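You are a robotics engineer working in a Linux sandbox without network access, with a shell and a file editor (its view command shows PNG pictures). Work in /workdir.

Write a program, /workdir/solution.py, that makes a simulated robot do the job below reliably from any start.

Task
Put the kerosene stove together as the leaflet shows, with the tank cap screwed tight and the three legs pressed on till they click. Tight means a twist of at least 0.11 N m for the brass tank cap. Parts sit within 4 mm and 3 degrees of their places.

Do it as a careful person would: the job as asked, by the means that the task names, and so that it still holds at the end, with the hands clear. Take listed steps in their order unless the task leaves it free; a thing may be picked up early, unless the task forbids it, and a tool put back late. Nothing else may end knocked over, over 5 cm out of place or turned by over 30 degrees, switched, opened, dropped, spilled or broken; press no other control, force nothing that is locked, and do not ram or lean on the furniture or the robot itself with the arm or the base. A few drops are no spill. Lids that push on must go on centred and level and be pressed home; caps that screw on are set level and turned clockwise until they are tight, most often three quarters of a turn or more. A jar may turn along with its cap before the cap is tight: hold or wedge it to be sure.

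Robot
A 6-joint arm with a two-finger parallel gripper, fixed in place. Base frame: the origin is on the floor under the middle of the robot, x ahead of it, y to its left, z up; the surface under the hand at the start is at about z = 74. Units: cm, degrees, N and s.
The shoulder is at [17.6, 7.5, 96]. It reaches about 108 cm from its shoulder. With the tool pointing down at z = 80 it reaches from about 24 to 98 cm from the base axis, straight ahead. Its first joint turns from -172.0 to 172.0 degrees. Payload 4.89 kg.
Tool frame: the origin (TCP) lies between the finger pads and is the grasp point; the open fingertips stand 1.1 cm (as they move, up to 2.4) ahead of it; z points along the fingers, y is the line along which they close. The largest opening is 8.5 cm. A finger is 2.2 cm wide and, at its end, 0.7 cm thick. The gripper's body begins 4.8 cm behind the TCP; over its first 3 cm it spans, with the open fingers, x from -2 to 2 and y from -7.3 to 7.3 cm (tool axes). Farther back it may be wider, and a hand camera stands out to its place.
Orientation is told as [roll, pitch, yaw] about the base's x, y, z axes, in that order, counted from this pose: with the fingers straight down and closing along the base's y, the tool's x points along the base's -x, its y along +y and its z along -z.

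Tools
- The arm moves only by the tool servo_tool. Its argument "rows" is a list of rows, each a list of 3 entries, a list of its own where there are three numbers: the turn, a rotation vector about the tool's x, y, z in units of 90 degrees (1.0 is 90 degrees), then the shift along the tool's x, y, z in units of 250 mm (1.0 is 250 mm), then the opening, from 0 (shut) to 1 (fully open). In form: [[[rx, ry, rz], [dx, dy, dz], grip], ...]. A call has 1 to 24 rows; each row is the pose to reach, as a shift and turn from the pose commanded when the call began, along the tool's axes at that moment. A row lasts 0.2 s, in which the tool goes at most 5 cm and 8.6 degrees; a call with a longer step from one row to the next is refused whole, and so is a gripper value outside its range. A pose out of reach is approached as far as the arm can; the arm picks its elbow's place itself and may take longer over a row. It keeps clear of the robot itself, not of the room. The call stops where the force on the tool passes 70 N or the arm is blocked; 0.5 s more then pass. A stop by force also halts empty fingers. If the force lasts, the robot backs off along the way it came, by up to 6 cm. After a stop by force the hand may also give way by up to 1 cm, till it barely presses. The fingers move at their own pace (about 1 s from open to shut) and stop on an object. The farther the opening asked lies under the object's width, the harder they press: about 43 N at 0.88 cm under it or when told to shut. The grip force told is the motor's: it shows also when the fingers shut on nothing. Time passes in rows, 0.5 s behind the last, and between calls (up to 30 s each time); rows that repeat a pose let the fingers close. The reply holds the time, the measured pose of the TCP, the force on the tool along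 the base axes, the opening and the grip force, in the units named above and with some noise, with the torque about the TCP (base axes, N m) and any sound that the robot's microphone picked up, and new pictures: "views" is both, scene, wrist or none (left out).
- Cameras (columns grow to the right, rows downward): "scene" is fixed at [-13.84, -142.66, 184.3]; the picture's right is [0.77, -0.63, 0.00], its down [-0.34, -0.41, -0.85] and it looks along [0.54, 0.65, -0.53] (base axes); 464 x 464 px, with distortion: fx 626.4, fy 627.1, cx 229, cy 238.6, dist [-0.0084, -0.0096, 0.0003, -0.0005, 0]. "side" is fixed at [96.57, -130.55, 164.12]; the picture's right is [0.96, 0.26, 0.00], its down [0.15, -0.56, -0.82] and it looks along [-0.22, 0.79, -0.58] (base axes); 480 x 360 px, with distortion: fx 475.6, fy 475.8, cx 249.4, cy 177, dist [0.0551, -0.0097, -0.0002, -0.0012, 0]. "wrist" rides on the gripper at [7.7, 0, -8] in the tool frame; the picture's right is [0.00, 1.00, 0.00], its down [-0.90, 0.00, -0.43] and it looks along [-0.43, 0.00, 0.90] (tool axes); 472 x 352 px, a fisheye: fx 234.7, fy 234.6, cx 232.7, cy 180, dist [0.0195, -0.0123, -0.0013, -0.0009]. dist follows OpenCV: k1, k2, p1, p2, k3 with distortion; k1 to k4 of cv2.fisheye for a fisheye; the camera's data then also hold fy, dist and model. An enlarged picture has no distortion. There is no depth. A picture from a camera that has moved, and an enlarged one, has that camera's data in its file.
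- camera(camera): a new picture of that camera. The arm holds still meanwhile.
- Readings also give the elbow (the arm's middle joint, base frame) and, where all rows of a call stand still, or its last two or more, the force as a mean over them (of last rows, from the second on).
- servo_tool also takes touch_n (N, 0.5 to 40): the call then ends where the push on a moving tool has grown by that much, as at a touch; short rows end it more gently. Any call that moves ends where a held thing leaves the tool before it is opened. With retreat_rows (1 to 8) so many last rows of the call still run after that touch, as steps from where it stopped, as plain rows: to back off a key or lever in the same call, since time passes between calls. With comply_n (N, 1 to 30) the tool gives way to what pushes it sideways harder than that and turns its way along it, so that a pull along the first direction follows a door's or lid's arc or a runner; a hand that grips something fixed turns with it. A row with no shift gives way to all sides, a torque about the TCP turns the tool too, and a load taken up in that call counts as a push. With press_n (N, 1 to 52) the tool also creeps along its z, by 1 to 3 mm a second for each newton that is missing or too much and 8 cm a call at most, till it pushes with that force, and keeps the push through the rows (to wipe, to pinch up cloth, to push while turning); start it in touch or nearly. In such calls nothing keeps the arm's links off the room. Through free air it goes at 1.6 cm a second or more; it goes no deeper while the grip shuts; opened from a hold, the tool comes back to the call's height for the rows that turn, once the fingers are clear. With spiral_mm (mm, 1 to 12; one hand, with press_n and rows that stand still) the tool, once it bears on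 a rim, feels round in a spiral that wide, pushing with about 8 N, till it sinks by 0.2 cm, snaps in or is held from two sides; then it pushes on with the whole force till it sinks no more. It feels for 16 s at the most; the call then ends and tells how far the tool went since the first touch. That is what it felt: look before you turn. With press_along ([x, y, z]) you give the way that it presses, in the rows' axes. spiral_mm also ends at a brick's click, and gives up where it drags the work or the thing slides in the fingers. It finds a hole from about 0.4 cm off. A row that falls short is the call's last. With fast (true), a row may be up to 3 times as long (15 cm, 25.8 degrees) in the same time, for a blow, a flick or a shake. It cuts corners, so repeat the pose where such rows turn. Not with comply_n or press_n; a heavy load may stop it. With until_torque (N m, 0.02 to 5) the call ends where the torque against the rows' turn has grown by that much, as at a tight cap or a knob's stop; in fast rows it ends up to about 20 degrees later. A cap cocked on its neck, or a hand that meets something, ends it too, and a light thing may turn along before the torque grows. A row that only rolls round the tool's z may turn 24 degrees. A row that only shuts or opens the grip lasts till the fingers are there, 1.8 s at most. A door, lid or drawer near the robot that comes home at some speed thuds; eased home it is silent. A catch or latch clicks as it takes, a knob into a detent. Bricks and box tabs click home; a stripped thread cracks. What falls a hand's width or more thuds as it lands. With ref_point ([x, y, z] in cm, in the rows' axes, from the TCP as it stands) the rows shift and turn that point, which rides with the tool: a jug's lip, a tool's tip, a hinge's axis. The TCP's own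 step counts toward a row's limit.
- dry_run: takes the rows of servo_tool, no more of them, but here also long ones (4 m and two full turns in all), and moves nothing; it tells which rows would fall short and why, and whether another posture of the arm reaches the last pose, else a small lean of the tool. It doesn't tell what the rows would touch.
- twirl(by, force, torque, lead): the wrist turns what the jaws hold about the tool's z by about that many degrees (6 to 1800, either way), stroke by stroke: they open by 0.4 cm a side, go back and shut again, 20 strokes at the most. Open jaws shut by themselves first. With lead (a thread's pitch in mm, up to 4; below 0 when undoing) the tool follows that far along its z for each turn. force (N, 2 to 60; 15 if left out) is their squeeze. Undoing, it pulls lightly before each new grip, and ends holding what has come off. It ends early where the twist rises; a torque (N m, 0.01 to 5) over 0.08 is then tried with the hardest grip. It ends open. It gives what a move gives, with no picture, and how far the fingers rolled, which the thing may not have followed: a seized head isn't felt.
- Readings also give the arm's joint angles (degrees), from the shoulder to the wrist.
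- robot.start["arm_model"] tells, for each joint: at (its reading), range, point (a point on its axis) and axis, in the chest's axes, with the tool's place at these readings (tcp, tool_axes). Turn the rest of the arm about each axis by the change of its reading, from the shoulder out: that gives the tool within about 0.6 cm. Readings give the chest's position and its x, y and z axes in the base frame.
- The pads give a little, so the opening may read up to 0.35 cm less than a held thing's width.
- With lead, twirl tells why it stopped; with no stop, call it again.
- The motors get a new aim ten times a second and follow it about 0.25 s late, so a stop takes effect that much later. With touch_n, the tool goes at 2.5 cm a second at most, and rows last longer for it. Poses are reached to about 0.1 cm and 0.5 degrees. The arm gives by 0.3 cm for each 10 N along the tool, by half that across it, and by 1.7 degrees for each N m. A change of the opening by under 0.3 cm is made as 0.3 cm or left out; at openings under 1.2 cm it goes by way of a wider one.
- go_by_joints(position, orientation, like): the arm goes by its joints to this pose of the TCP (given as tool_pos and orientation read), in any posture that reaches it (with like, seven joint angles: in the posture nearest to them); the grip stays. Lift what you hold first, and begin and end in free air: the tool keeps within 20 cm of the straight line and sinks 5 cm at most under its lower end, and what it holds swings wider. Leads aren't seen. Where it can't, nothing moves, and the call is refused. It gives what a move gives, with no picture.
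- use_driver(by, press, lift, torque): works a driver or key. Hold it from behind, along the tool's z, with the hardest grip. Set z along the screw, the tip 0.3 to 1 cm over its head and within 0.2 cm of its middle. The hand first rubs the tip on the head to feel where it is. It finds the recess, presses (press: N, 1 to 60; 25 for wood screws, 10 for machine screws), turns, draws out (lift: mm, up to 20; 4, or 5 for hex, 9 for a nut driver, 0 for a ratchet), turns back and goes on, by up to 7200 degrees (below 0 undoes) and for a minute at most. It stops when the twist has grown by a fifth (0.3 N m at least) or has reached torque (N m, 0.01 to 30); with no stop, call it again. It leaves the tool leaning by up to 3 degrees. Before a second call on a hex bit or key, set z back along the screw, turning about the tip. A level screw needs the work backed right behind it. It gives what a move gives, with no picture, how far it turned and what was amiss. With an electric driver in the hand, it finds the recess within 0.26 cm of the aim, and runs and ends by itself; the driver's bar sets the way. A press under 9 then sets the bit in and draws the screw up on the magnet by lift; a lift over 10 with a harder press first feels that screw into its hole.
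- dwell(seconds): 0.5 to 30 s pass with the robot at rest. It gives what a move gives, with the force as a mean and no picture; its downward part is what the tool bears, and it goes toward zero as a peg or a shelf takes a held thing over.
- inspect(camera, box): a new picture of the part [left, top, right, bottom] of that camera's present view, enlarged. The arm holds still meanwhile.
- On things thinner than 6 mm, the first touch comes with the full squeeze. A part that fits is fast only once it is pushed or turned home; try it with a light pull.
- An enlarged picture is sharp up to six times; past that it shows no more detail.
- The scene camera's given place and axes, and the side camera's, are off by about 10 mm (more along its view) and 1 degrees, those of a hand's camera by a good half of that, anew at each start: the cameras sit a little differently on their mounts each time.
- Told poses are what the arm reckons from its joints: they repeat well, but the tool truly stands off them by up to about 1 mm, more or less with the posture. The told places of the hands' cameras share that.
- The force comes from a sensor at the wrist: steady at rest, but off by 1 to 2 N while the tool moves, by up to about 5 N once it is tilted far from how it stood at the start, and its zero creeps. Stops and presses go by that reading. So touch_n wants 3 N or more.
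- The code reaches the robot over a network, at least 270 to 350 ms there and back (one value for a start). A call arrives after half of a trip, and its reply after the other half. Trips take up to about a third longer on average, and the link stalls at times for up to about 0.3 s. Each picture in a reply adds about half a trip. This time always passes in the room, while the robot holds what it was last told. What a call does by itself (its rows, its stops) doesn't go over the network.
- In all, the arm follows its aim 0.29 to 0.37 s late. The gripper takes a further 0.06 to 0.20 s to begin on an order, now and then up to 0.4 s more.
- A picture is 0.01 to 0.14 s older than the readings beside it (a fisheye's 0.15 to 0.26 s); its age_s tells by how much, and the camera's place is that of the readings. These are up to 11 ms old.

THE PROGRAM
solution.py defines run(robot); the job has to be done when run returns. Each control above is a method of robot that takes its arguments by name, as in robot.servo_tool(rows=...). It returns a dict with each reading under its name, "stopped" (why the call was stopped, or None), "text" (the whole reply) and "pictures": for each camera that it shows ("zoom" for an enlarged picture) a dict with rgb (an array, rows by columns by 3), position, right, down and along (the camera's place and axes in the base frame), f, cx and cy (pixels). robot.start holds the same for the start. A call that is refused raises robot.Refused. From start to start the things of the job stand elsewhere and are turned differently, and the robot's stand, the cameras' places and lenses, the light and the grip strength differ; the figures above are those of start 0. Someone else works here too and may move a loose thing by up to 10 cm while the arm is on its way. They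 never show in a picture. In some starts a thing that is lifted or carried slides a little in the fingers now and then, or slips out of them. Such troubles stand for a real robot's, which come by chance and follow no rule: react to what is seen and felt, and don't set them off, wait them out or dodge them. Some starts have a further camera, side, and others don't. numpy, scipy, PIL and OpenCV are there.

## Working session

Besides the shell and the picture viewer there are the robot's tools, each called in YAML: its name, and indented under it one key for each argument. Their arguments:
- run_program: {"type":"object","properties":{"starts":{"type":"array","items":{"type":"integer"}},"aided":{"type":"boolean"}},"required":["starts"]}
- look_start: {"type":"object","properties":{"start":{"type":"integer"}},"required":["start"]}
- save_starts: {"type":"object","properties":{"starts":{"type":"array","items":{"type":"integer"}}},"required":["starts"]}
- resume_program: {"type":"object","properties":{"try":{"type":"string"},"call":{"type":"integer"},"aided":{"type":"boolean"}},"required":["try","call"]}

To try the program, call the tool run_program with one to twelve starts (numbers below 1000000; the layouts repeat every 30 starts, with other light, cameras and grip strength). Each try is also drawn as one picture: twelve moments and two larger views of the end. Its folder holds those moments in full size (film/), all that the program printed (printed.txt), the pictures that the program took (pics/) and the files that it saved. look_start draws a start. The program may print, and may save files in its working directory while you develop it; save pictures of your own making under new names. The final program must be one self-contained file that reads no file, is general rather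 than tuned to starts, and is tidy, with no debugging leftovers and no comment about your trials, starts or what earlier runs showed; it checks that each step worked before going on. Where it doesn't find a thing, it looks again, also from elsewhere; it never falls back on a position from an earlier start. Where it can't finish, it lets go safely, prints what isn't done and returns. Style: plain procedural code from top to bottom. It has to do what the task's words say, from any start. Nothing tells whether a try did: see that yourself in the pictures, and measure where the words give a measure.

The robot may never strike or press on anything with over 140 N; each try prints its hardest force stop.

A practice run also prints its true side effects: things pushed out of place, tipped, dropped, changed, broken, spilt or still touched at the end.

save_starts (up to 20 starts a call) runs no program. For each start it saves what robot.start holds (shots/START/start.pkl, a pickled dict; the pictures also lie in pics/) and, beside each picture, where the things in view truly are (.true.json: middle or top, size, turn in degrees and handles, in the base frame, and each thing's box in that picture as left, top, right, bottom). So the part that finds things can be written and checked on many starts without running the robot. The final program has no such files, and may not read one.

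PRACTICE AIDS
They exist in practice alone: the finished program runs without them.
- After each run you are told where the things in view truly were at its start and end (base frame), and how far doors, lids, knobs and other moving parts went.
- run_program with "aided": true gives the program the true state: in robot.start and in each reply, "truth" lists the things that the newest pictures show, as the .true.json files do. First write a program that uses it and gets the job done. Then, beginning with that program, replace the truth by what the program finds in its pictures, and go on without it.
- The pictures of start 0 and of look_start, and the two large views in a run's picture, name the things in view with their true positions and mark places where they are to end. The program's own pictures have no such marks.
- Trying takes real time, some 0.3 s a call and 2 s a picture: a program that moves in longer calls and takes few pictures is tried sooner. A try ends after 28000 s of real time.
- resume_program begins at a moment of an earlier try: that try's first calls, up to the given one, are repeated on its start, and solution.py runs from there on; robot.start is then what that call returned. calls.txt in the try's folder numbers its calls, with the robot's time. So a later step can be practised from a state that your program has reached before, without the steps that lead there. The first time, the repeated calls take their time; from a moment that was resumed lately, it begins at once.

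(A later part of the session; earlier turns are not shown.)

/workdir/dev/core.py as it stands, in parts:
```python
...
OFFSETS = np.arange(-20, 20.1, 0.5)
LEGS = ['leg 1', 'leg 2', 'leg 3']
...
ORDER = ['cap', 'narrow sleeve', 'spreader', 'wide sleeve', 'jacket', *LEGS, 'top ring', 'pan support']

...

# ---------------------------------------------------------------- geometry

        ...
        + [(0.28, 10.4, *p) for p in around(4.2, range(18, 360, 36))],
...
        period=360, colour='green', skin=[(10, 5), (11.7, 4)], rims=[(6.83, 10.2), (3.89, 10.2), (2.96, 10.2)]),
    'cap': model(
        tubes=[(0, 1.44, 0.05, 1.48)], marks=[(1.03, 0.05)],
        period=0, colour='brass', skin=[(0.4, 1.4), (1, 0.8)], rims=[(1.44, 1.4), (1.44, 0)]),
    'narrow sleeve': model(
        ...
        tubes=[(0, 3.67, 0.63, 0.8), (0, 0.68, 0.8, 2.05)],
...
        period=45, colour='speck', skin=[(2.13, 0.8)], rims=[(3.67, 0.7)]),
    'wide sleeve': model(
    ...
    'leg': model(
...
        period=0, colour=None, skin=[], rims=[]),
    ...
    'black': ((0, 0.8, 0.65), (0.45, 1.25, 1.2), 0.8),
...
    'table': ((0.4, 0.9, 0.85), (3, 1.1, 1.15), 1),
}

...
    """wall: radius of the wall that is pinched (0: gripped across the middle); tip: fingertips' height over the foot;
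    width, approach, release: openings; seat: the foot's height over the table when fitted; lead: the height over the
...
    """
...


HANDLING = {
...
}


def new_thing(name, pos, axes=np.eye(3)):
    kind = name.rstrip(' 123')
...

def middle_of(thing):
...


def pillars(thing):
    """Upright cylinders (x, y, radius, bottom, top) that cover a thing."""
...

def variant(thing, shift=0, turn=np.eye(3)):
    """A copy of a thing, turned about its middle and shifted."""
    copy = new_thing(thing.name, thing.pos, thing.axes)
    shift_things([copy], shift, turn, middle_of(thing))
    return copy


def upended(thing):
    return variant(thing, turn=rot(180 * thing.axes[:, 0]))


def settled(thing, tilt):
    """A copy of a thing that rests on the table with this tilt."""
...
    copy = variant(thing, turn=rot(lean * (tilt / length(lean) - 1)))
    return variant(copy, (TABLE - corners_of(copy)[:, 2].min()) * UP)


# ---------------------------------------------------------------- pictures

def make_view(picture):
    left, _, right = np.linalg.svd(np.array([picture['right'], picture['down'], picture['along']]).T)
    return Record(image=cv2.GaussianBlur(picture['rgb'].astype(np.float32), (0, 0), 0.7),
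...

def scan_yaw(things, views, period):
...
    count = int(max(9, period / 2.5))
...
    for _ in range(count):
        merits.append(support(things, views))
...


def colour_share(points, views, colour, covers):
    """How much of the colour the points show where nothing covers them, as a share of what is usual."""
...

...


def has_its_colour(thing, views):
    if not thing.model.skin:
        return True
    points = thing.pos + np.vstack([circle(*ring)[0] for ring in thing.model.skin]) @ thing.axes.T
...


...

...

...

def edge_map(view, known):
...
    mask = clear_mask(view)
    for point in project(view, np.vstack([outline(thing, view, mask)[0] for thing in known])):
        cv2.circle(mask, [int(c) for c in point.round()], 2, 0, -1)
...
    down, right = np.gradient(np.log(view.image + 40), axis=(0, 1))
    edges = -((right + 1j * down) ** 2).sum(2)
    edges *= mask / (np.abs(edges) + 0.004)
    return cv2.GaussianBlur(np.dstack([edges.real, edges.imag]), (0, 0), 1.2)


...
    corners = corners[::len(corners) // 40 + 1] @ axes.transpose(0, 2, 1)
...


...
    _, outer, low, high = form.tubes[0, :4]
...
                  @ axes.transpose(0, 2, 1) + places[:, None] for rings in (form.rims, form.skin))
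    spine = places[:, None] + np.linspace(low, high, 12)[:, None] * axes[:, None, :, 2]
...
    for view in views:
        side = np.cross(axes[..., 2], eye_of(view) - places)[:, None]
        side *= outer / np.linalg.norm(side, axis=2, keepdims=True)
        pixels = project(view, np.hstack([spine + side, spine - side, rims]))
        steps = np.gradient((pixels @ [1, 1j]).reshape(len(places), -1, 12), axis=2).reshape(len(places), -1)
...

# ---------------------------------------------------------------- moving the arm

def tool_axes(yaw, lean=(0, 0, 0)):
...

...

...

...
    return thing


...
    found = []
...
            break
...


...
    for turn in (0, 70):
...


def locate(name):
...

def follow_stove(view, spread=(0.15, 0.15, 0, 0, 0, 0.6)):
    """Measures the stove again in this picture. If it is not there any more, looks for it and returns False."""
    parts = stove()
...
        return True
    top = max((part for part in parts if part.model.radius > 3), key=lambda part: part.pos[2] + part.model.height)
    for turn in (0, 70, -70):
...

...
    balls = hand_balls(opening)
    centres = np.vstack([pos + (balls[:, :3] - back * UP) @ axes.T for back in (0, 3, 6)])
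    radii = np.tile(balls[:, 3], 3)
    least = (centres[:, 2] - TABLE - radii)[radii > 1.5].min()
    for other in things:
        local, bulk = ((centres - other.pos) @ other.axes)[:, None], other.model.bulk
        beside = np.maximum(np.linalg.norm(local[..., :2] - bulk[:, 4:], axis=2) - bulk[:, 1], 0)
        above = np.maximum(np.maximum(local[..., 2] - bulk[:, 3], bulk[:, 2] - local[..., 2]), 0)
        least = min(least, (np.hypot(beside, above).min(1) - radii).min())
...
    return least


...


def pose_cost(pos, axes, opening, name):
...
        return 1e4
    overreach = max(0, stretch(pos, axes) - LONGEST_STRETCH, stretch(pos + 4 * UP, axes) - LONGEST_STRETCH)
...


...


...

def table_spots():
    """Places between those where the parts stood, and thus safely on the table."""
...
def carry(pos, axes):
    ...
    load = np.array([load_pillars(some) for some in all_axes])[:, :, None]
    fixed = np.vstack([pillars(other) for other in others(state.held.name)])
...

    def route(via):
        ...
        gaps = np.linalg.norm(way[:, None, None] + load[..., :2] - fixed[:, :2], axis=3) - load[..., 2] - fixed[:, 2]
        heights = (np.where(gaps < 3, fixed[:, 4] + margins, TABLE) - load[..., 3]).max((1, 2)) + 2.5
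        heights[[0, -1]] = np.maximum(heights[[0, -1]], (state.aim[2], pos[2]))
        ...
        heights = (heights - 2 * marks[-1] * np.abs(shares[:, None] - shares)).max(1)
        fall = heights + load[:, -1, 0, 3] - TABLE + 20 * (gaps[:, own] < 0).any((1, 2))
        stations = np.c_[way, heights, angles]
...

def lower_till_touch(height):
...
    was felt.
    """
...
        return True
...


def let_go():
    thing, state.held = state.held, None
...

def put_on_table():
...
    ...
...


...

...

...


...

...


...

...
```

View /workdir/dev/t.png

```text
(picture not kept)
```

```bash
cd /workdir/dev; cp core.py core_024.py; cat > p1.py <<'E'
s=open('core_024.py').read()
def rep(old,new,n=1):
    global s
    assert s.count(old)==n,(s.count(old),old)
    s=s.replace(old,new)
def between(a,b,new):
    global s
    i=s.index(a); j=s.index(b,i)
    s=s[:i]+new+s[j:]

rep("""LEGS = ['leg 1', 'leg 2', 'leg 3']
""","""LEGS = ['leg 1', 'leg 2', 'leg 3']
SLEEVES = ['narrow sleeve', 'wide sleeve', 'jacket']
""")
rep("bulk=[(0, 2, 5, 8, *around(12, [145])[0])],","bulk=[(0, 2, 5, 8, *radius * heading(145)[:2]) for radius in (7, 9.5, 12)],")
rep("""        tubes=[(0, 1.44, 0.05, 1.48)],
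""","""        tubes=[(0, 1.44, 0.05, 1.48)], marks=[(1.03, 0.05)],
""")
rep("""        marks=[(0.26, 0.8, *p) for p in around(2.13, range(0, 360, 45))],
""","""        marks=[(0.26, 0.8, *p) for p in around(2.13, range(0, 360, 45))], bulk=[(0, 3, 0, 0.63)],
""")
rep("tubes=[(0, 0.725, 0, 13.1), (0, 0.94, 13.1, 13.2), (0, 0.39, 13.2, 14.2)],","tubes=[(0, 0.725, 0, 12.87), (0, 0.92, 12.87, 13.17), (0, 0.39, 13.17, 14.2)],")
rep("""    'table': (""","""    'steel': ((0.1, 0.85, 0.85), (3, 1.12, 1.2), 0.8),
    'table': (""")
between("def handling(","def new_thing",'''def handling(wall, tip, width, approach, release, seat, lead, slack):
    """wall: radius of the wall that is pinched (0: gripped across the middle); tip: fingertips' height over the foot;
    width, approach, release: openings; seat: the foot's height over the table when fitted; lead: the height over the
    seat from which the part is lined up; slack: the height over the seat under which it has found its way in.
    """
    return Record(wall=wall, tip=tip, width=width, approach=approach, release=release, seat=seat, lead=lead, slack=slack)


HANDLING = {
    'cap': handling(0, 0.32, 2.88, 5.0, 5.0, 6.85, 3.5, 0.4),
    'narrow sleeve': handling(0, 3.0, 7.16, 8.5, 8.5, 9.4, 2.5, 0.4),
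    'spreader': handling(0, 1.03, 1.35, 4.0, 3.5, 15.4, 2.5, 0.4),
    'wide sleeve': handling(4.94, 6.85, 0.35, 2.4, 1.6, 9.4, 2.5, 0.4),
    'jacket': handling(6.14, 8.35, 0.35, 2.4, 1.6, 9.4, 2.5, 0.4),
    'leg': handling(0, 8.7, 1.6, 4.0, 4.0, 5.1, 4.5, 0.7),
    'top ring': handling(6.85, 0.55, 0.3, 1.8, 1.4, 18.2, 2.5, 0.8),
    'pan support': handling(0, 0.6, 2.69, 4.5, 4.0, 18.5, 2.5, 0.4),
}


''')
rep('''def pillars(thing):''','''def middle_of(thing):
    return thing.pos + thing.axes[:, 2] * thing.model.bulk[0, 2:4].mean()


def pillars(thing):''')
rep('''

# ---------------------------------------------------------------- pictures
''','''

def variant(thing, shift=0, turn=np.eye(3)):
    """A copy of a thing, turned about its middle and shifted."""
    copy = new_thing(thing.name, thing.pos, thing.axes)
    shift_things([copy], shift, turn, middle_of(thing))
    return copy


def upended(thing):
    return variant(thing, turn=rot(180 * thing.axes[:, 0]))


def settled(thing, tilt):
    """A copy of a thing that rests on the table with this tilt."""
    lean = lean_of(thing.axes[:, 2] + 1e-5 * thing.axes[:, 0])
    copy = variant(thing, turn=rot(lean * (tilt / length(lean) - 1)))
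    return variant(copy, (TABLE - corners_of(copy)[:, 2].min()) * UP)


# ---------------------------------------------------------------- pictures
''')
between("def scan_yaw","def colour_share",'''def scan_yaw(things, views, period):
    """Turns the things about the first one's axis to the angle that suits the pictures best."""
    count = int(max(9, period / 2.5))
    step, merits = things[0].axes[:, 2] * period / count, []
    for _ in range(count):
        merits.append(support(things, views))
        shift_things(things, 0, rot(step), things[0].pos)
    shift_things(things, 0, rot(step * (np.argmax(merits) - count)), things[0].pos)


''')
between("def has_its_colour","# -------",'''def colour_of(thing):
    """Bare steel shows its usual shade and pattern only while the part stands upright."""
    return 'steel' if thing.model.colour in ('grey', 'speck') and thing.name in state.handled else thing.model.colour


def has_its_colour(thing, views):
    if not thing.model.skin:
        return True
    points = thing.pos + np.vstack([circle(*ring)[0] for ring in thing.model.skin]) @ thing.axes.T
    return colour_share(points, views, colour_of(thing), others(thing.name)) > 0.55


''')
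rep("# ---------------------------------------------------------------- searching pictures","# ---------------------------------------------------------------- searching pictures for parts that stand on the table")
rep('''# ---------------------------------------------------------------- moving the arm
''','''# ---------------------------------------------------------------- searching pictures for parts in any pose

def edge_map(view, known):
    """Each pixel's edge as a vector at twice the edge's angle; zero on the gripper and on what is known already."""
    mask = clear_mask(view)
    for point in project(view, np.vstack([outline(thing, view, mask)[0] for thing in known])):
        cv2.circle(mask, [int(c) for c in point.round()], 2, 0, -1)
    for x, y, radius, bottom, top in np.vstack([pillars(thing) for thing in known]):
        if radius < 2.1:
            cover(mask, view, np.vstack([circle(radius, z, x, y)[0] for z in (bottom, top)]))
    down, right = np.gradient(np.log(view.image + 40), axis=(0, 1))
    edges = -((right + 1j * down) ** 2).sum(2)
    edges *= mask / (np.abs(edges) + 0.004)
    return cv2.GaussianBlur(np.dstack([edges.real, edges.imag]), (0, 0), 1.2)


def resting_heights(thing, places, axes, known):
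    """The heights at which a part in these poses would lie on the table or on the known things."""
    corners = corners_of(new_thing(thing.name, (0, 0, 0)))
    corners = corners[::len(corners) // 40 + 1] @ axes.transpose(0, 2, 1)
    ground, origin = np.full((600, 600), TABLE, np.float32), np.array([150, 300])
    for x, y, radius, _, top in sorted((row for other in known for row in pillars(other)), key=lambda row: row[4]):
        cv2.circle(ground, [int(c) for c in origin + (2 * x + 0.5, 2 * y + 0.5)], int(2 * radius), top, -1)
    return (sample(ground, origin + 2 * (places[:, None, :2] + corners[..., :2])) - corners[..., 2]).max(1)


def pose_merits(thing, places, axes, views):
    """How well a part's sides, rims and colour agree with the pictures in each of many poses."""
    form, colour = thing.model, colour_of(thing)
    _, outer, low, high = form.tubes[0, :4]
    rims, skin = (np.reshape([(*p, z) for radius, z in rings for p in around(radius, range(0, 360, 30))], (-1, 3))
                  @ axes.transpose(0, 2, 1) + places[:, None] for rings in (form.rims, form.skin))
    spine = places[:, None] + np.linspace(low, high, 12)[:, None] * axes[:, None, :, 2]
    edged, outlined, tinted, seen = np.zeros((4, len(places)))
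    for view in views:
        side = np.cross(axes[..., 2], eye_of(view) - places)[:, None]
        side *= outer / np.linalg.norm(side, axis=2, keepdims=True)
        pixels = project(view, np.hstack([spine + side, spine - side, rims]))
        steps = np.gradient((pixels @ [1, 1j]).reshape(len(places), -1, 12), axis=2).reshape(len(places), -1)
        edged += (sample(view.edges, pixels) @ [1, -1j] * steps ** 2 / (np.abs(steps) + 1e-6)).real.sum(1)
        outlined += (np.abs(steps) * (0.3 + 0.7 * sample(view.clear, pixels))).sum(1)
        if form.skin:
            pixels = project(view, skin)
            tinted += sample(tint(view, colour) * view.clear, pixels).sum(1)
            seen += sample(view.clear, pixels).sum(1) * COLOURS[colour][2]
    return edged / (outlined + 1) * (np.minimum(tinted / (seen + 5), 1) if form.skin else 1)


def likely_poses(thing, views, middle, reach):
    """Up to three poses, within reach of middle, in which a part may stand, lean or lie. The best comes first."""
    known, random = others(thing.name), np.random.default_rng(len(views))
    for view in views:
        view.edges, view.clear = edge_map(view, known), clear_mask(view).astype(np.float32)
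    lying = 60 if thing.kind == 'leg' else 15 if thing.kind in SLEEVES else 3
    tilts = [0] * 10 + [90] * lying + list(range(5, 90, 5))
    batches = [(thing.pos[None], thing.axes[None], [9])]
    for _ in range(int(np.prod(reach) / 40) + 1):
        angles = np.c_[random.uniform(0, 360, 6000), random.choice(tilts, 6000)]
        axes = Rotation.from_euler('ZY', angles, degrees=True).as_matrix()
        places = middle + random.uniform(-1, 1, (len(axes), 3)) * [*reach, 0] - thing.model.height / 2 * axes[..., 2]
        places[:, 2] = resting_heights(thing, places, axes, known)
        batches.append((places, axes, pose_merits(thing, places, axes, views)))
    places, axes, merits = (np.concatenate(part) for part in zip(*batches))
    places, axes = (some[np.argsort(-merits)[:500]] for some in (places, axes))
    merits = np.zeros(len(places))
    for step in np.r_[0, np.geomspace(1, 0.25, 60)]:
        new_axes = rot(random.normal(0, 5 * step, places.shape)) @ axes
        tried = places + random.normal(0, 0.7 * step, places.shape) + thing.model.height / 2 * (axes - new_axes)[..., 2]
        tried[:, 2] = np.clip(tried[:, 2], *(resting_heights(thing, tried, new_axes, under) for under in ([], known)))
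        new_merits = pose_merits(thing, tried, new_axes, views)
        better = new_merits > merits
        places[better], axes[better], merits[better] = tried[better], new_axes[better], new_merits[better]
    guesses = []
    for index in np.argsort(-merits)[:(merits > max(0.12, 0.6 * merits.max())).sum()]:
        guess = new_thing(thing.name, places[index], axes[index])
        if all(length(middle_of(guess) - middle_of(other)) > 5 for other in guesses):
            guesses.append(guess)
    return guesses[:3]


def best_fit(guesses, views, spread):
    """Fits each guess, and returns the one that explains the most edges."""
    gains = [(fit([guess], views, spread, middle_of(guess)) - 0.2)
             * sum(len(outline(guess, view, clear_mask(view))[0]) for view in views) for guess in guesses]
    return guesses[np.argmax(gains)]


def best_pose(guess, views, close_views):
    """Settles a rough guess: whether the part rests on the table or on something, and which way round it is."""
    tilts = (0, 90) if guess.kind == 'cap' else (90 * (tilt_of(guess) > 60),)
    results = []
    for starts, spread in (([settled(guess, tilt) for tilt in tilts], [0.3, 0.3, 0, 0, 0, 2]),
                           ([variant(guess)], [0.3, 0.3, 0.3, 3, 3, 2])):
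        best, shifts = best_fit(starts, views, spread), [0]
        along = best.axes[:, 2]
        if best.model.period:
            scan_yaw([best], views, best.model.period)
        if best.kind == 'leg' and tilt_of(best) > 20:
            aside = np.cross(along, UP) / length(along[:2])
            best = best_fit([variant(best, aside * step) for step in (0, 0.4, -0.4, 0.8, -0.8)], close_views, spread)
            shifts = np.arange(-3.5, 3.6, 0.5)
        ends = (best, upended(best)) if best.kind in ('cap', 'spreader') or len(shifts) > 1 else (best,)
        results.append(best_fit([variant(end, along * shift) for end in ends for shift in shifts], close_views, spread))
    resting, free = results
    differs = abs(resting.axes[:, 2] @ free.axes[:, 2]) < 0.998 or middle_of(free)[2] > middle_of(resting)[2] + 2
    return free if differs and support([free], close_views) > support([resting], close_views) + 0.1 else resting


# ---------------------------------------------------------------- moving the arm
''')
between("def locate(name)","def follow_stove",'''def examine(guess):
    """Looks closely, from the two sides that are least in the way, at where a part seems to be."""
    middle, views, close_views = middle_of(guess), [], []

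    def hindrance(turn):
        eye = middle + 25 * UP - 7 * heading(bearing(middle) + turn)
        return abs(turn) / 1000 + sum(hidden(corners_of(guess), eye, other, -0.03).mean() for other in stove())

    for turn in sorted((0, 65, -65, 125, -125), key=hindrance)[:2]:
        views.append(look_at(middle, turn, 26))
        close_views.append(look_closer(views[-1], middle, 10) if guess.kind == 'leg' else views[-1])
    thing = best_pose(guess, views, close_views)
    thing.support = support([thing], views) * has_its_colour(thing, views)
    return thing


def search_any_pose(thing, views, middle, reach):
    """The best match for a part that may have fallen, or None."""
    least, plenty = (0.25, 0.33) if thing.kind == 'leg' else (0.38, 0.5)
    found = []
    for guess in likely_poses(thing, views, middle, reach):
        found.append(examine(guess))
        if found[-1].support > plenty:
            break
    return max((match for match in found if match.support > least), key=lambda match: match.support, default=None)


def looks_for(thing):
    """Pictures in which to look for a thing, with the middle and the reach of the search: ever wider."""
    place = np.r_[middle_of(thing)[:2], TABLE + 2]
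    views = [look_at(place)]
    yield views, place, (14, 14)
    yield views + [look_at(place, turn) for turn in (70, -70)], place, (22, 22)
    for turn in (0, 70):
        yield survey(turn), TABLE_MIDDLE, TABLE_REACH


def locate(name):
    """Finds a loose part afresh. One that has been handled already may have fallen over."""
    thing = state.things['board' if name in state.pegged else name]
    for views, middle, reach in looks_for(thing):
        found = thing.name not in state.handled and search(thing.name, views, middle, reach)
        if not found and len(views) > 1 and thing.handling:
            state.handled.add(name)
            found = search_any_pose(thing, views, middle, reach)
        if found:
            remember(found)
            return state.things[name]
    raise Unfinished(f'the {name} is not to be found')


''')
rep('''    if fit(parts, [view], spread) > 0.25:
        return True
''','''    if fit(parts, [view], spread) > 0.45 or fit(parts, [view], [0.6, 0.6, 0, 0, 0, 3]) > 0.27:
        return True
''')
between("def clearance(","def table_spots",'''def clearance(pos, axes, opening, things):
    """The least distance from the hand, on its last way in, to the table and to these things."""
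    balls = hand_balls(opening)
    centres = np.vstack([pos + (balls[:, :3] - back * UP) @ axes.T for back in (0, 3, 6)])
    radii = np.tile(balls[:, 3], 3)
    least = (centres[:, 2] - TABLE - radii)[radii > 1.5].min()
    for other in things:
        local, bulk = ((centres - other.pos) @ other.axes)[:, None], other.model.bulk
        beside = np.maximum(np.linalg.norm(local[..., :2] - bulk[:, 4:], axis=2) - bulk[:, 1], 0)
        above = np.maximum(np.maximum(local[..., 2] - bulk[:, 3], bulk[:, 2] - local[..., 2]), 0)
        least = min(least, (np.hypot(beside, above).min(1) - radii).min())
        if other.name == 'tank':
            # The leaflet slopes up behind the tank.
            x, y, z = (centres - other.pos).T
            least = min(least, (np.maximum(0.81 * (17 - x) + 0.59 * z, np.abs(y) - 26) - radii).min())
    return least


def room_cost(pos, axes, opening, things):
    """Low for poses that are upright and clear of things."""
    room = clearance(pos, axes, opening, things)
    return 3 * length(lean_of(-axes[:, 2])) + 40 * (3 - min(room, 3)) - 300 * min(room, 0)


def pose_cost(pos, axes, opening, name):
    """Low for poses that are well within reach, upright and clear of the things other than the named one."""
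    twist = abs(yaw_and_lean(pos, axes)[0] - bearing(pos) + 12)
    if twist > 150 or axes[2, 2] > -0.47:
        return 1e4
    overreach = max(0, stretch(pos, axes) - LONGEST_STRETCH, stretch(pos + 4 * UP, axes) - LONGEST_STRETCH)
    cramp = max(0, 30 - length((pos - 24.2 * axes[:, 2] - SHOULDER)[:2]))
    return 0.3 * twist + 100 * overreach + 30 * cramp + room_cost(pos, axes, opening, others(name))


def resting_axes(turn):
    """How a thing is put down while the tool has these axes in its frame: upright, or else on its side."""
    lean = lean_of(-turn[:, 2])
    return np.eye(3) if length(lean) < 56 else rot(-90 * lean / length(lean))


def pinches(thing, heights, leans):
    """TCP and tool axes, in the thing's frame, of grips all round it, each leaning about its closing line."""
    grip = thing.handling
    upward = np.degrees(np.arctan2(thing.axes[2, 1], thing.axes[2, 0])) * (tilt_of(thing) > 1)
    angles = {'pan support': range(45, 360, 90), 'top ring': range(5, 360, 10)}.get(thing.kind)
    for angle in angles or upward + np.arange(0, 360, 15):
        for side in (1, -1) if grip.wall else (1,):
            yaw = angle + 90 * side * bool(grip.wall)
            hides_a_hole = thing.kind == 'top ring' and wrap(angle, 120) != 5 * side
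            for lean in leans:
                axes = tool_axes(yaw, lean * heading(yaw + 90))
                for height in heights:
                    pinch = grip.wall * heading(angle) + (height + 0.6 + 0.7 * abs(np.sin(np.radians(lean)))) * UP
                    yield pinch - (fingertip(grip.width) - 0.6) * axes[:, 2], axes, 25 * hides_a_hole + 80 * bool(lean)


def upright_grasps(thing):
    """Ways to take a standing thing: (TCP and tool axes in its frame, opening on the way in, extra cost)."""
    grip = thing.handling
    opening = grip.release if thing.pos[2] > TABLE + 3 else grip.approach
    for pos, axes, extra in pinches(thing, [grip.tip], (0, 10, -10, 20, -20, 30, -30, 45, -45)):
        yield pos, axes, opening, extra
    if thing.kind in ('wide sleeve', 'jacket'):
        # A far sleeve is pinched by its near wall with the hand leaning outward, and swings into line with the fingers.
        outward = bearing(thing.pos) - yaw_of(thing.axes)
        rim = thing.model.height * UP - grip.wall * heading(outward)
        for lean in range(4, 62, 2):
            for side in (1, -1):
                axes = tool_axes(outward + 90 * side, -lean * heading(outward + 90))
                depth = thing.model.height - grip.tip + 0.6 * np.sin(np.radians(lean))
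                yield rim - (fingertip(grip.width) - depth) * axes[:, 2], axes, opening + 4 * np.tan(np.radians(lean)), 0


def fallen_grasps(thing):
    """Ways to take a thing that leans or lies, such that the hand can then put it down more upright."""
    grip, ground = thing.handling, corners_of(thing)[:, 2].min()
    heights = (grip.tip, 10.7, 5.5, 2.5) if thing.kind == 'leg' else (grip.tip,)
    steepest = 52.5 if grip.wall or thing.kind == 'pan support' else 142.5
    tips = np.array([(x, 0, fingertip(grip.width)) for x in (-1.1, 1.1)])
    for pos, axes, extra in pinches(thing, heights, np.arange(-steepest, steepest + 1, 7.5)):
        _, closing, pointing = thing.axes[2] @ axes
        if pointing > -0.47 or abs(closing) > (0.1 if thing.model.radius < 2 else 0.4):
            continue
        lowest = thing.pos[2] + ((pos + tips @ axes.T) @ thing.axes[2]).min()
        pos = pos + max(ground + 0.15 - lowest, 0) * thing.axes[2]
        rest = resting_axes(axes)
        foot = (TABLE - corners_of(new_thing(thing.name, (0, 0, 0), rest))[:, 2].min()) * UP
        extra += room_cost(foot + rest @ pos, rest @ axes, grip.release, []) + 350 * (rest[2, 2] < 0.5)
        extra += 8 * abs((pos + 1.8 * axes[:, 2])[2] - grip.tip) * (thing.kind == 'leg')
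        yield pos, axes, grip.approach, extra
        yield pos, axes, min(grip.width + 1.2, FULL_OPENING), extra + 50


def choose_grasp(thing):
    """The thing, seen from the end that suits best, and the TCP, tool axes and opening with which to take it."""
    tilt, random = tilt_of(thing), np.random.default_rng(state.failures[thing.name])
    ends = [thing, upended(thing)] if thing.kind in SLEEVES and tilt > 45 else [thing]
    options = [(end, *grasp) for end in ends for grasp in (fallen_grasps if tilt > 8 else upright_grasps)(end)]
    costs = np.array([pose_cost(end.pos + end.axes @ pos, end.axes @ axes, opening, end.name) + extra
                      for end, pos, axes, opening, extra in options])
    if not options or costs.min() > (1500 if tilt > 8 else 820):
        raise Unfinished(f'the {thing.name} cannot be reached')
    # After repeated failures other grasps get their turn.
    variety = 25 * max(state.failures[thing.name] - 3, 0) * random.uniform(size=len(costs))
    return options[np.argmin(costs + variety)][:4]


def hold(offset, turn):
    """Notes how the held thing sits in the tool's frame."""
    state.in_hand = offset, turn
    note(state.reply)


def measure_held(views, spread):
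    """Measures how the held thing sits in the fingers."""
    thing = state.held
    if thing.kind == 'leg':
        spread = np.multiply(spread, [1, 0.4, 1, 0.2, 0.4, 0])
    found = fit([thing], views, spread, state.pos + 1.5 * state.axes[:, 2], state.axes)
    state.in_hand = state.axes.T @ (thing.pos - state.pos), state.axes.T @ thing.axes
    return found


def follow_held(view):
    """Measures the held thing again, allowing for a slide or a swing in the fingers."""
    check_hold()
    thing, (offset, turn) = state.held, state.in_hand
    near, far = [0.15, 0.1, 0.5, 1.5, 1.5, 1], [0.4, 0.2, 0.8, 4, 6, 3]
    guesses = [(0, 0, near), (0, 0, far), (0, 2, far)]
    guesses += [(way * swing, slide, far) for swing in range(15, 91, 15) for way in (1, -1) for slide in (0, 2)]
    best, best_hold = 0.25, None
    for index, (swing, slide, spread) in enumerate(guesses):
        hold((1.5 + slide) * UP + rot([0, swing, 0]) @ (offset - 1.5 * UP), rot([0, swing, 0]) @ turn)
        found = measure_held([view], spread)
        if found > best + 0.05:
            best, best_hold = found, state.in_hand
        if index and best > 0.42:
            break
    hold(*(best_hold or (offset, turn)))
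    if not best_hold or length(lean_of(-state.in_hand[1][:, 2])) > 8:
        raise Retry(f'the {thing.name} does not sit square in the fingers')
    if thing.kind == 'top ring':
        scan_yaw([thing], [view], thing.model.period)
        measure_held([view], [0.05, 0.05, 0.1, 0.5, 0.5, 0.3])
        fit([thing], [view], [0, 0, 0, 0, 0, 1.5], frame=thing.axes)
        hold(state.axes.T @ (thing.pos - state.pos), state.axes.T @ thing.axes)


def pick_up(thing):
    thing, offset, turn, opening = choose_grasp(thing)
    remember(thing)
    name, fallen = thing.name, tilt_of(thing) > 8
    pos, axes = thing.pos + thing.axes @ offset, thing.axes @ turn
    back = -axes[:, 2]
    way = UP if fallen else back
    travel(pos + 5 * back + way * max(0, (safe_height() - pos[2] - 5 * back[2]) / way[2]), axes, opening)
    for distance in (5, 0):
        bumped = move(pos + distance * back, axes, step=1.5 if distance else 0.5, touch_n=5)
        if (bumped and length(state.pos - pos) > 0.6) or not confirm(thing, look(), [0.25, 0.25, 0, 0, 0, 1.5]):
            move(state.aim + 5 * (way if distance else back), step=1.5)
            raise Retry(f'the {name} is no longer where it was seen')
        if distance:
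            pos = thing.pos + thing.axes @ offset
            axes = thing.axes @ turn if thing.kind in ('top ring', 'pan support') else axes
    set_opening(0)
    state.handled.add(name)
    if not -min(0.5, 0.6 * thing.handling.width) < state.reply['opening'] - thing.handling.width < 0.5:
        set_opening(opening)
        move(state.aim + 5 * back, step=1.5)
        raise Retry(f'the fingers did not close on the {name}')
    # The pads bring the part square to themselves, and its wall or its middle between them.
    closing, pinch, upright = state.axes[:, 1], state.pos + 1.5 * state.axes[:, 2], thing.axes[:, 2]
    shift_things([thing], 0, rot(lean_of(upright - upright @ closing * closing, upright)), pinch)
    beside = (thing.pos - pinch) @ closing
    shift_things([thing], (np.sign(beside) * thing.handling.wall - beside) * closing)
    state.held = thing
    hold(state.axes.T @ (thing.pos - state.pos), state.axes.T @ thing.axes)
    state.pegged.pop(name, None)
    if move(state.aim + 3 * UP, step=0.75, touch_n=12):
        move(pos, step=0.5, touch_n=15)
        let_go()
        raise Retry(f'the {name} is stuck')
    follow_held(look())
    return thing


# ---------------------------------------------------------------- putting down

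def hand_pose_for(pos, axes):
    """The tool's pose that gives the held thing this pose."""
    offset, turn = state.in_hand
    return pos - axes @ turn.T @ offset, axes @ turn.T


def level_axes(tool_yaw, yaw=None):
    """Axes for the held thing that set it level with the tool near tool_yaw, and at yaw if its turn matters."""
    axes = tool_axes(tool_yaw) @ state.in_hand[1]
    own = yaw_of(rot(-lean_of(axes[:, 2])) @ axes)
    return spin(own if yaw is None else own + wrap(yaw - own, state.held.model.period))


''')
rep('''    fixed = np.vstack([pillars(other) for other in others(state.held.name)])
''','''    fixed = np.vstack([pillars(other) for other in others(state.held.name)])
    # The thing must clear obstacles even if it slides down as far as the fingers still touch it.
    own = slice(-len(state.held.model.bulk), None)
    margins = np.zeros((load.shape[1], 1))
    margins[own] = max(state.held.model.height - state.held.handling.tip - 1.5, 0)
''')
rep("np.where(gaps < 3, fixed[:, 4], TABLE)","np.where(gaps < 3, fixed[:, 4] + margins, TABLE)")
rep("(gaps[:, -len(state.held.model.bulk):] < 0)","(gaps[:, own] < 0)")
between("def lower_till_touch","def let_go",'''def lower_till_touch(height):
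    """Lowers the held thing till it bears on something, its foot at most a little under this height. False if nothing
    was felt.
    """
    above = state.held.pos[2] - height
    if above > 2.5 and move(state.aim - (above - 2) * UP, step=1.5, touch_n=4):
        return True
    return bool(move(state.aim - (state.held.pos[2] - height + 0.8) * UP, step=0.2, touch_n=3.5))


''')
between("def put_on_table","# ------",'''def put_on_table():
    """Puts the held thing on a free spot of the table, as upright as the hand can turn it and easy to take again."""
    thing, turn = state.held, state.in_hand[1].T
    rest, lean = resting_axes(turn), lean_of(-turn[:, 2])
    model_pose = new_thing(thing.name, (0, 0, 0), rest)
    corners = corners_of(model_pose)
    foot = -np.r_[middle_of(model_pose)[:2], corners[:, 2].min()]
    size = np.linalg.norm((corners + foot)[:, :2], axis=1).max()
    taken = np.vstack([pillars(other) for other in others(thing.name)])
    spots = [spot for spot in table_spots() if 36 < length((spot - SHOULDER)[:2]) < 80]
    options = []
    for spot in spots:
        room = (np.linalg.norm(taken[:, :2] - spot[:2], axis=1) - taken[:, 2]).min() - size
        for yaw in range(0, 360, 30) if room > 1 else ():
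            pose = np.r_[spot[:2], TABLE] + spin(yaw) @ foot, spin(yaw) @ rest
            pos, axes = hand_pose_for(*pose)
            next_axes = pose[1] @ rot(-lean if rest[2, 2] > 0.5 else lean * (45 / length(lean) - 1)) @ turn
            cost = sum(pose_cost(pos, some, thing.handling.release, thing.name) for some in (axes, next_axes))
            options.append((cost - 25 * min(room, 9) + 1.5 * length(spot - thing.pos), pose))
    if not options:
        raise Unfinished(f'there is no room to put the {thing.name} down')
    pos, axes = min(options, key=lambda option: option[0])[1]
    carry(*hand_pose_for(pos, axes))
    if not lower_till_touch(pos[2]):
        move(state.aim - 1.5 * UP, step=0.2, touch_n=3.5)
    let_go()
    thing.pos, thing.axes = np.r_[thing.pos[:2], pos[2]], axes


''')
between("def set_on_seat","def screw_tight",'''def set_on_seat(thing):
    """Carries the held part to the stove and lowers it onto its seat."""
    lead, slack = thing.handling.lead, thing.handling.slack
    for _ in range(3):
        carry(*hand_pose_for(*goal_of(thing, lead)))
        if line_up(thing):
            break
    for twist in (0, 0, 1.2, -1.2):
        pos, axes = goal_of(thing, lead)
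        if abs(thing.pos[2] - pos[2]) > 1 or twist:
            bring(np.r_[pos[:2], max(thing.pos[2], pos[2])], axes)
            move(state.aim + (pos[2] - thing.pos[2]) * UP, step=1.5, touch_n=4)
            if not line_up(thing):
                break
        bring(*goal_of(thing, 2.0, twist))
        felt = lower_till_touch(seat_of(thing)[0][2])
        gap = gap_over_seat(thing)
        if thing.kind in ('cap', 'leg') and slack < gap < 2:
            move(wait=3, press_n=6, spiral_mm=3)
            gap = gap_over_seat(thing)
        if felt and gap < slack:
            return
        move(state.aim + lead * UP, step=1)
    raise Retry(f'the {thing.name} does not go down onto its seat')


''')
between("def views_of_stove","def withdraw",'''def views_of_stove(turns=(0, 60)):
    """Two pictures of the stove from above; its pose is measured afresh in them."""
    top = max(part.pos[2] + part.model.height for part in stove())
    views = []
    for turn in turns:
        view = look_at(np.r_[state.things['tank'].pos[:2], top - 2], turn, 26, 15)
        views = views + [view] if follow_stove(view) else [look()]
    if not state.things['top ring'].fitted:
        fit([part for part in stove() if part.kind in ('tank', 'cap', 'leg')], views, [0.1, 0.1, 0, 0, 0, 0.5])
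    return views


def review_stove():
    """Looks at the stove again. Loose parts that are seen out of place from all sides have to be fitted anew."""
    covers = {'narrow sleeve': 'spreader', 'wide sleeve': 'top ring', 'jacket': 'top ring'}
    astray = [part for part in stove() if part.kind not in ('tank', 'cap', 'leg')
              and not (part.name in covers and state.things[covers[part.name]].fitted)]
    for turns in ((0, 60), (-60, 120)):
        views = views_of_stove(turns)
        astray = [part for part in astray if len(outline(part, views[0], clear_mask(views[0]))[0]) > 60
                  and not is_in_place(part, views)]
        if not astray:
            return
    for part in astray:
        part.fitted = False
    raise Retry('out of place: ' + ', '.join(part.name for part in astray))


def fit_part(name):
    """One try at a part: picks it up, seats it, fastens it and checks it."""
    if state.held:
        put_on_table()
    thing = locate(name)
    if name in state.handled and length((thing.pos - state.things['tank'].pos)[:2]) < 20 or state.failures[name] % 3 == 2:
        review_stove()
    thing = pick_up(thing)
    state.clicked = False
    set_on_seat(thing)
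    if name == 'cap':
        screw_tight()
    elif name in LEGS:
        press_till_click()
    else:
        let_go()
        view = look()
        if not (follow_stove(view) and is_in_place(thing, [view])) and not is_in_place(thing, views_of_stove()):
            raise Retry(f'the {name} does not sit in its place')
    thing.fitted = True


def still_to_fit():
    return [name for name in ORDER if name not in state.things or not state.things[name].fitted]


def assemble():
    find_everything()
    while still_to_fit():
        name = still_to_fit()[0]
        try:
            fit_part(name)
            print(f'Fitted the {name}.')
            if name in (LEGS[-1], ORDER[-1]):
                review_stove()
        except Retry as trouble:
            print(f'Again: {trouble}.')
            state.failures[name] += 1
            if state.failures[name] > 9:
                raise Unfinished(f'the {name} could not be fitted') from trouble
            if state.failures[name] > 1 and name not in state.pegged:
                state.handled.add(name)


''')
i=s.index("def run(robot):")
s=s[:i]+'''def run(robot):
    vars(state).update(robot=robot, things={}, pegged=dict(zip(LEGS, PEGS)), homes=[], handled=set(), held=None,
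                       in_hand=None, clicked=False, failures=dict.fromkeys(ORDER, 0), mount=np.zeros(6),
                       opening=FULL_OPENING)
    note(robot.start)
    aim_at_present_pose()
    try:
        assemble()
        print('The stove is put together.')
    except (Unfinished, Retry, robot.Refused) as trouble:
        print(f'Stopped: {trouble}. Not done:', ', '.join(still_to_fit()))
    try:
        withdraw()
    except (Unfinished, Retry, robot.Refused) as trouble:
        print(f'The hand could not be taken clear: {trouble}.')
'''
open('core.py','w').write(s)
E
python3 p1.py && python3 -c "exec(open('core.py').read())" && wc -l core.py
sed -i "s/vars(state).update(things={},pegged={},mount=l\['mount'\],held=None)/vars(state).update(things={},pegged={},mount=l['mount'],held=None,handled=set(ORDER),failures=dict.fromkeys(ORDER,0))/" ovl.py
sed -i "s/; exec(open('\/workdir\/dev\/fall.py').read())//" tf.py
cat > tf2.py <<'E'
exec(open('/workdir/dev/tf.py').read().split("if __name__")[0])
for tag,L,i,name,where,u in cases():
    if tag=='55:26' or args and not any(a in tag+name for a in args): continue
    if u['tilt']==0 and name!='cap': continue
    if tag=='21:29': where=np.array(u['centre'])
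    setup(L[i]); views=[load(l) for l in L[i:i+3]]; t0=time.time()
    P=likely_poses(state.things[name],views,np.r_[where[:2],TABLE],(22,22)); t=P[0]
    V=[load(L[i+j]) for j in (3,5)]; Z=[load(L[i+j]) for j in (4,6)]
    c=best_pose(t,V,Z if t.kind=='leg' else V); state.things[name]=c
    h={'cap':1.5,'leg':14.4,'pan support':3.2}.get(c.kind,c.model.height); t1=time.time()
    try:
        e,p,a,o=choose_grasp(c); g=f"lean in thing {length(lean_of(-a[:,2])):.0f} world {yaw_and_lean(e.pos,e.axes@a).round()} h={(p+1.8*a[:,2])[2]:.1f} o={o} cost {pose_cost(e.pos+e.axes@p,e.axes@a,o,name):.0f} room {clearance(e.pos+e.axes@p,e.axes@a,o,others(name)):.1f}"
    except Unfinished as x: g=x
    print(tag,name,u['tilt'],len(P),f'{t1-t0:.0f}+{time.time()-t1:.0f}s s={support([c],V):.2f}',c.pos+c.axes[:,2]*h/2-u['centre'],round(tilt_of(c)),has_its_colour(c,V),g)
E
python3 tf2.py
```

```text
1473 core.py
11:70 cap 0 1 3+0s s=0.66 [-0.11  0.01  0.  ] 0 True lean in thing 0 world [-54.   0.  -0.   0.] h=0.8 o=5.0 cost 0 room 3.8
12:54 leg 2 89 3 5+0s s=0.26 [0.02 0.19 0.02] 90 True lean in thing 45 world [ 25. -19.  41.   0.] h=11.8 o=4.0 cost 171 room 2.2
12:65 cap 0 1 3+0s s=0.70 [0.01 0.08 0.  ] 0 True lean in thing 0 world [-41.  -0.   0.   0.] h=0.8 o=5.0 cost 1 room 3.8
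13:45 leg 1 89 3 5+0s s=0.29 [-0.09  0.03  0.01] 90 True lean in thing 45 world [-76. -44. -11.   0.] h=11.8 o=2.8 cost 272 room 0.0
13:56 cap 180 1 3+0s s=0.67 [-0.06  0.03 -0.07] 180 True lean in thing 128 world [-57.  44.  28.  -0.] h=0.2 o=5.0 cost 184 room 2.4
13:67 leg 2 89 3 5+0s s=0.24 [-0.05 -0.03  0.01] 90 True lean in thing 53 world [ 8. -5. 37.  0.] h=9.8 o=4.0 cost 229 room 0.2
13:78 top ring 13 1 5+1s s=0.65 [-0.08 -0.05 -0.02] 13 True lean in thing 0 world [-22.   6. -12.   0.] h=1.2 o=1.8 cost 45 room 5.2
13:89 pan support 5 1 4+0s s=0.67 [-0.05 -0.02  0.02] 5 True lean in thing 0 world [-18.   5.  -1.   0.] h=1.1 o=4.5 cost 72 room 1.6
14:81 pan support 10 1 4+0s s=0.56 [0.03 0.05 0.12] 10 True lean in thing 0 world [-41.   9.   4.  -0.] h=1.1 o=4.5 cost 152 room 0.1
14:92 cap 180 1 3+0s s=0.60 [-0.05  0.03 -0.07] 180 True lean in thing 142 world [-55. -31. -22.   0.] h=0.3 o=5.0 cost 143 room 2.3
15:71 top ring 67 2 6+0s s=0.63 [ 0.21 -0.08 -0.08] 67 True lean in thing 8 world [ 38. -55.  25.   0.] h=1.3 o=1.8 cost 192 room 3.9
15:82 cap 0 1 3+0s s=0.69 [ 0.09 -0.05  0.  ] 0 True lean in thing 0 world [-48.  -0.   0.   0.] h=0.8 o=5.0 cost 0 room 3.8
16:71 top ring 63 1 5+0s s=0.63 [ 0.06 -0.08 -0.13] 63 True lean in thing 8 world [ 42. -53.  20.   0.] h=1.3 o=1.8 cost 183 room 3.8
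18:45 leg 1 89 3 5+0s s=0.24 [0.05 0.06 0.02] 90 True lean in thing 45 world [-97.  45.  -5.   0.] h=9.8 o=4.0 cost 254 room 0.6
18:56 cap 180 1 3+0s s=0.73 [ 0.05  0.   -0.07] 180 True lean in thing 143 world [-61. -33. -18.   0.] h=0.3 o=5.0 cost 153 room 2.3
18:67 leg 2 89 3 5+0s s=0.30 [0.12 0.   0.01] 90 True lean in thing 53 world [-7.  5. 37. -0.] h=6.6 o=4.0 cost 135 room 2.7
18:78 top ring 9 1 5+1s s=0.71 [ 0.04  0.08 -0.02] 9 True lean in thing 0 world [-34.  -9.  -2.   0.] h=1.2 o=1.8 cost 34 room 6.7
20:73 top ring 55 1 5+0s s=0.53 [ 0.01  0.05 -0.07] 55 True lean in thing 0 world [ 38. -49.  25.   0.] h=1.2 o=1.8 cost 176 room 5.2
20:84 cap 180 1 3+0s s=0.73 [ 0.06  0.04 -0.07] 180 True lean in thing 143 world [-14.  -9. -36.   0.] h=0.3 o=5.0 cost 143 room 2.3
21:29 wide sleeve 90 2 3+0s s=0.11 [-0.98  4.44 -1.  ] 0 True lean in thing 0 world [-48.   0.  -0.   0.] h=7.5 o=2.4 cost 1 room 8.7
21:40 cap 0 1 3+0s s=0.73 [-0.1  -0.07  0.  ] 0 True lean in thing 0 world [ 6. -0. -0.  0.] h=0.8 o=5.0 cost 104 room 0.5
21:51 jacket 90 1 3+0s s=0.72 [-0.05  0.05 -0.02] 90 True lean in thing 38 world [ 14. -13.  51.   0.] h=9.4 o=2.4 cost 172 room 4.8
21:62 leg 1 89 3 5+0s s=0.16 [-0.03  0.15  0.01] 90 True lean in thing 53 world [ 97. -37.  -5.   0.] h=9.8 o=4.0 cost 144 room 3.3
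21:73 leg 2 89 3 4+0s s=0.27 [-0.56 10.25  0.01] 90 True lean in thing 53 world [ 96. -37.  -4.   0.] h=9.8 o=4.0 cost 144 room 3.3
21:84 top ring 15 1 5+1s s=0.64 [-0.02 -0.04  0.03] 15 True lean in thing 0 world [56. 13. -7.  0.] h=1.2 o=1.8 cost 66 room 7.8
```

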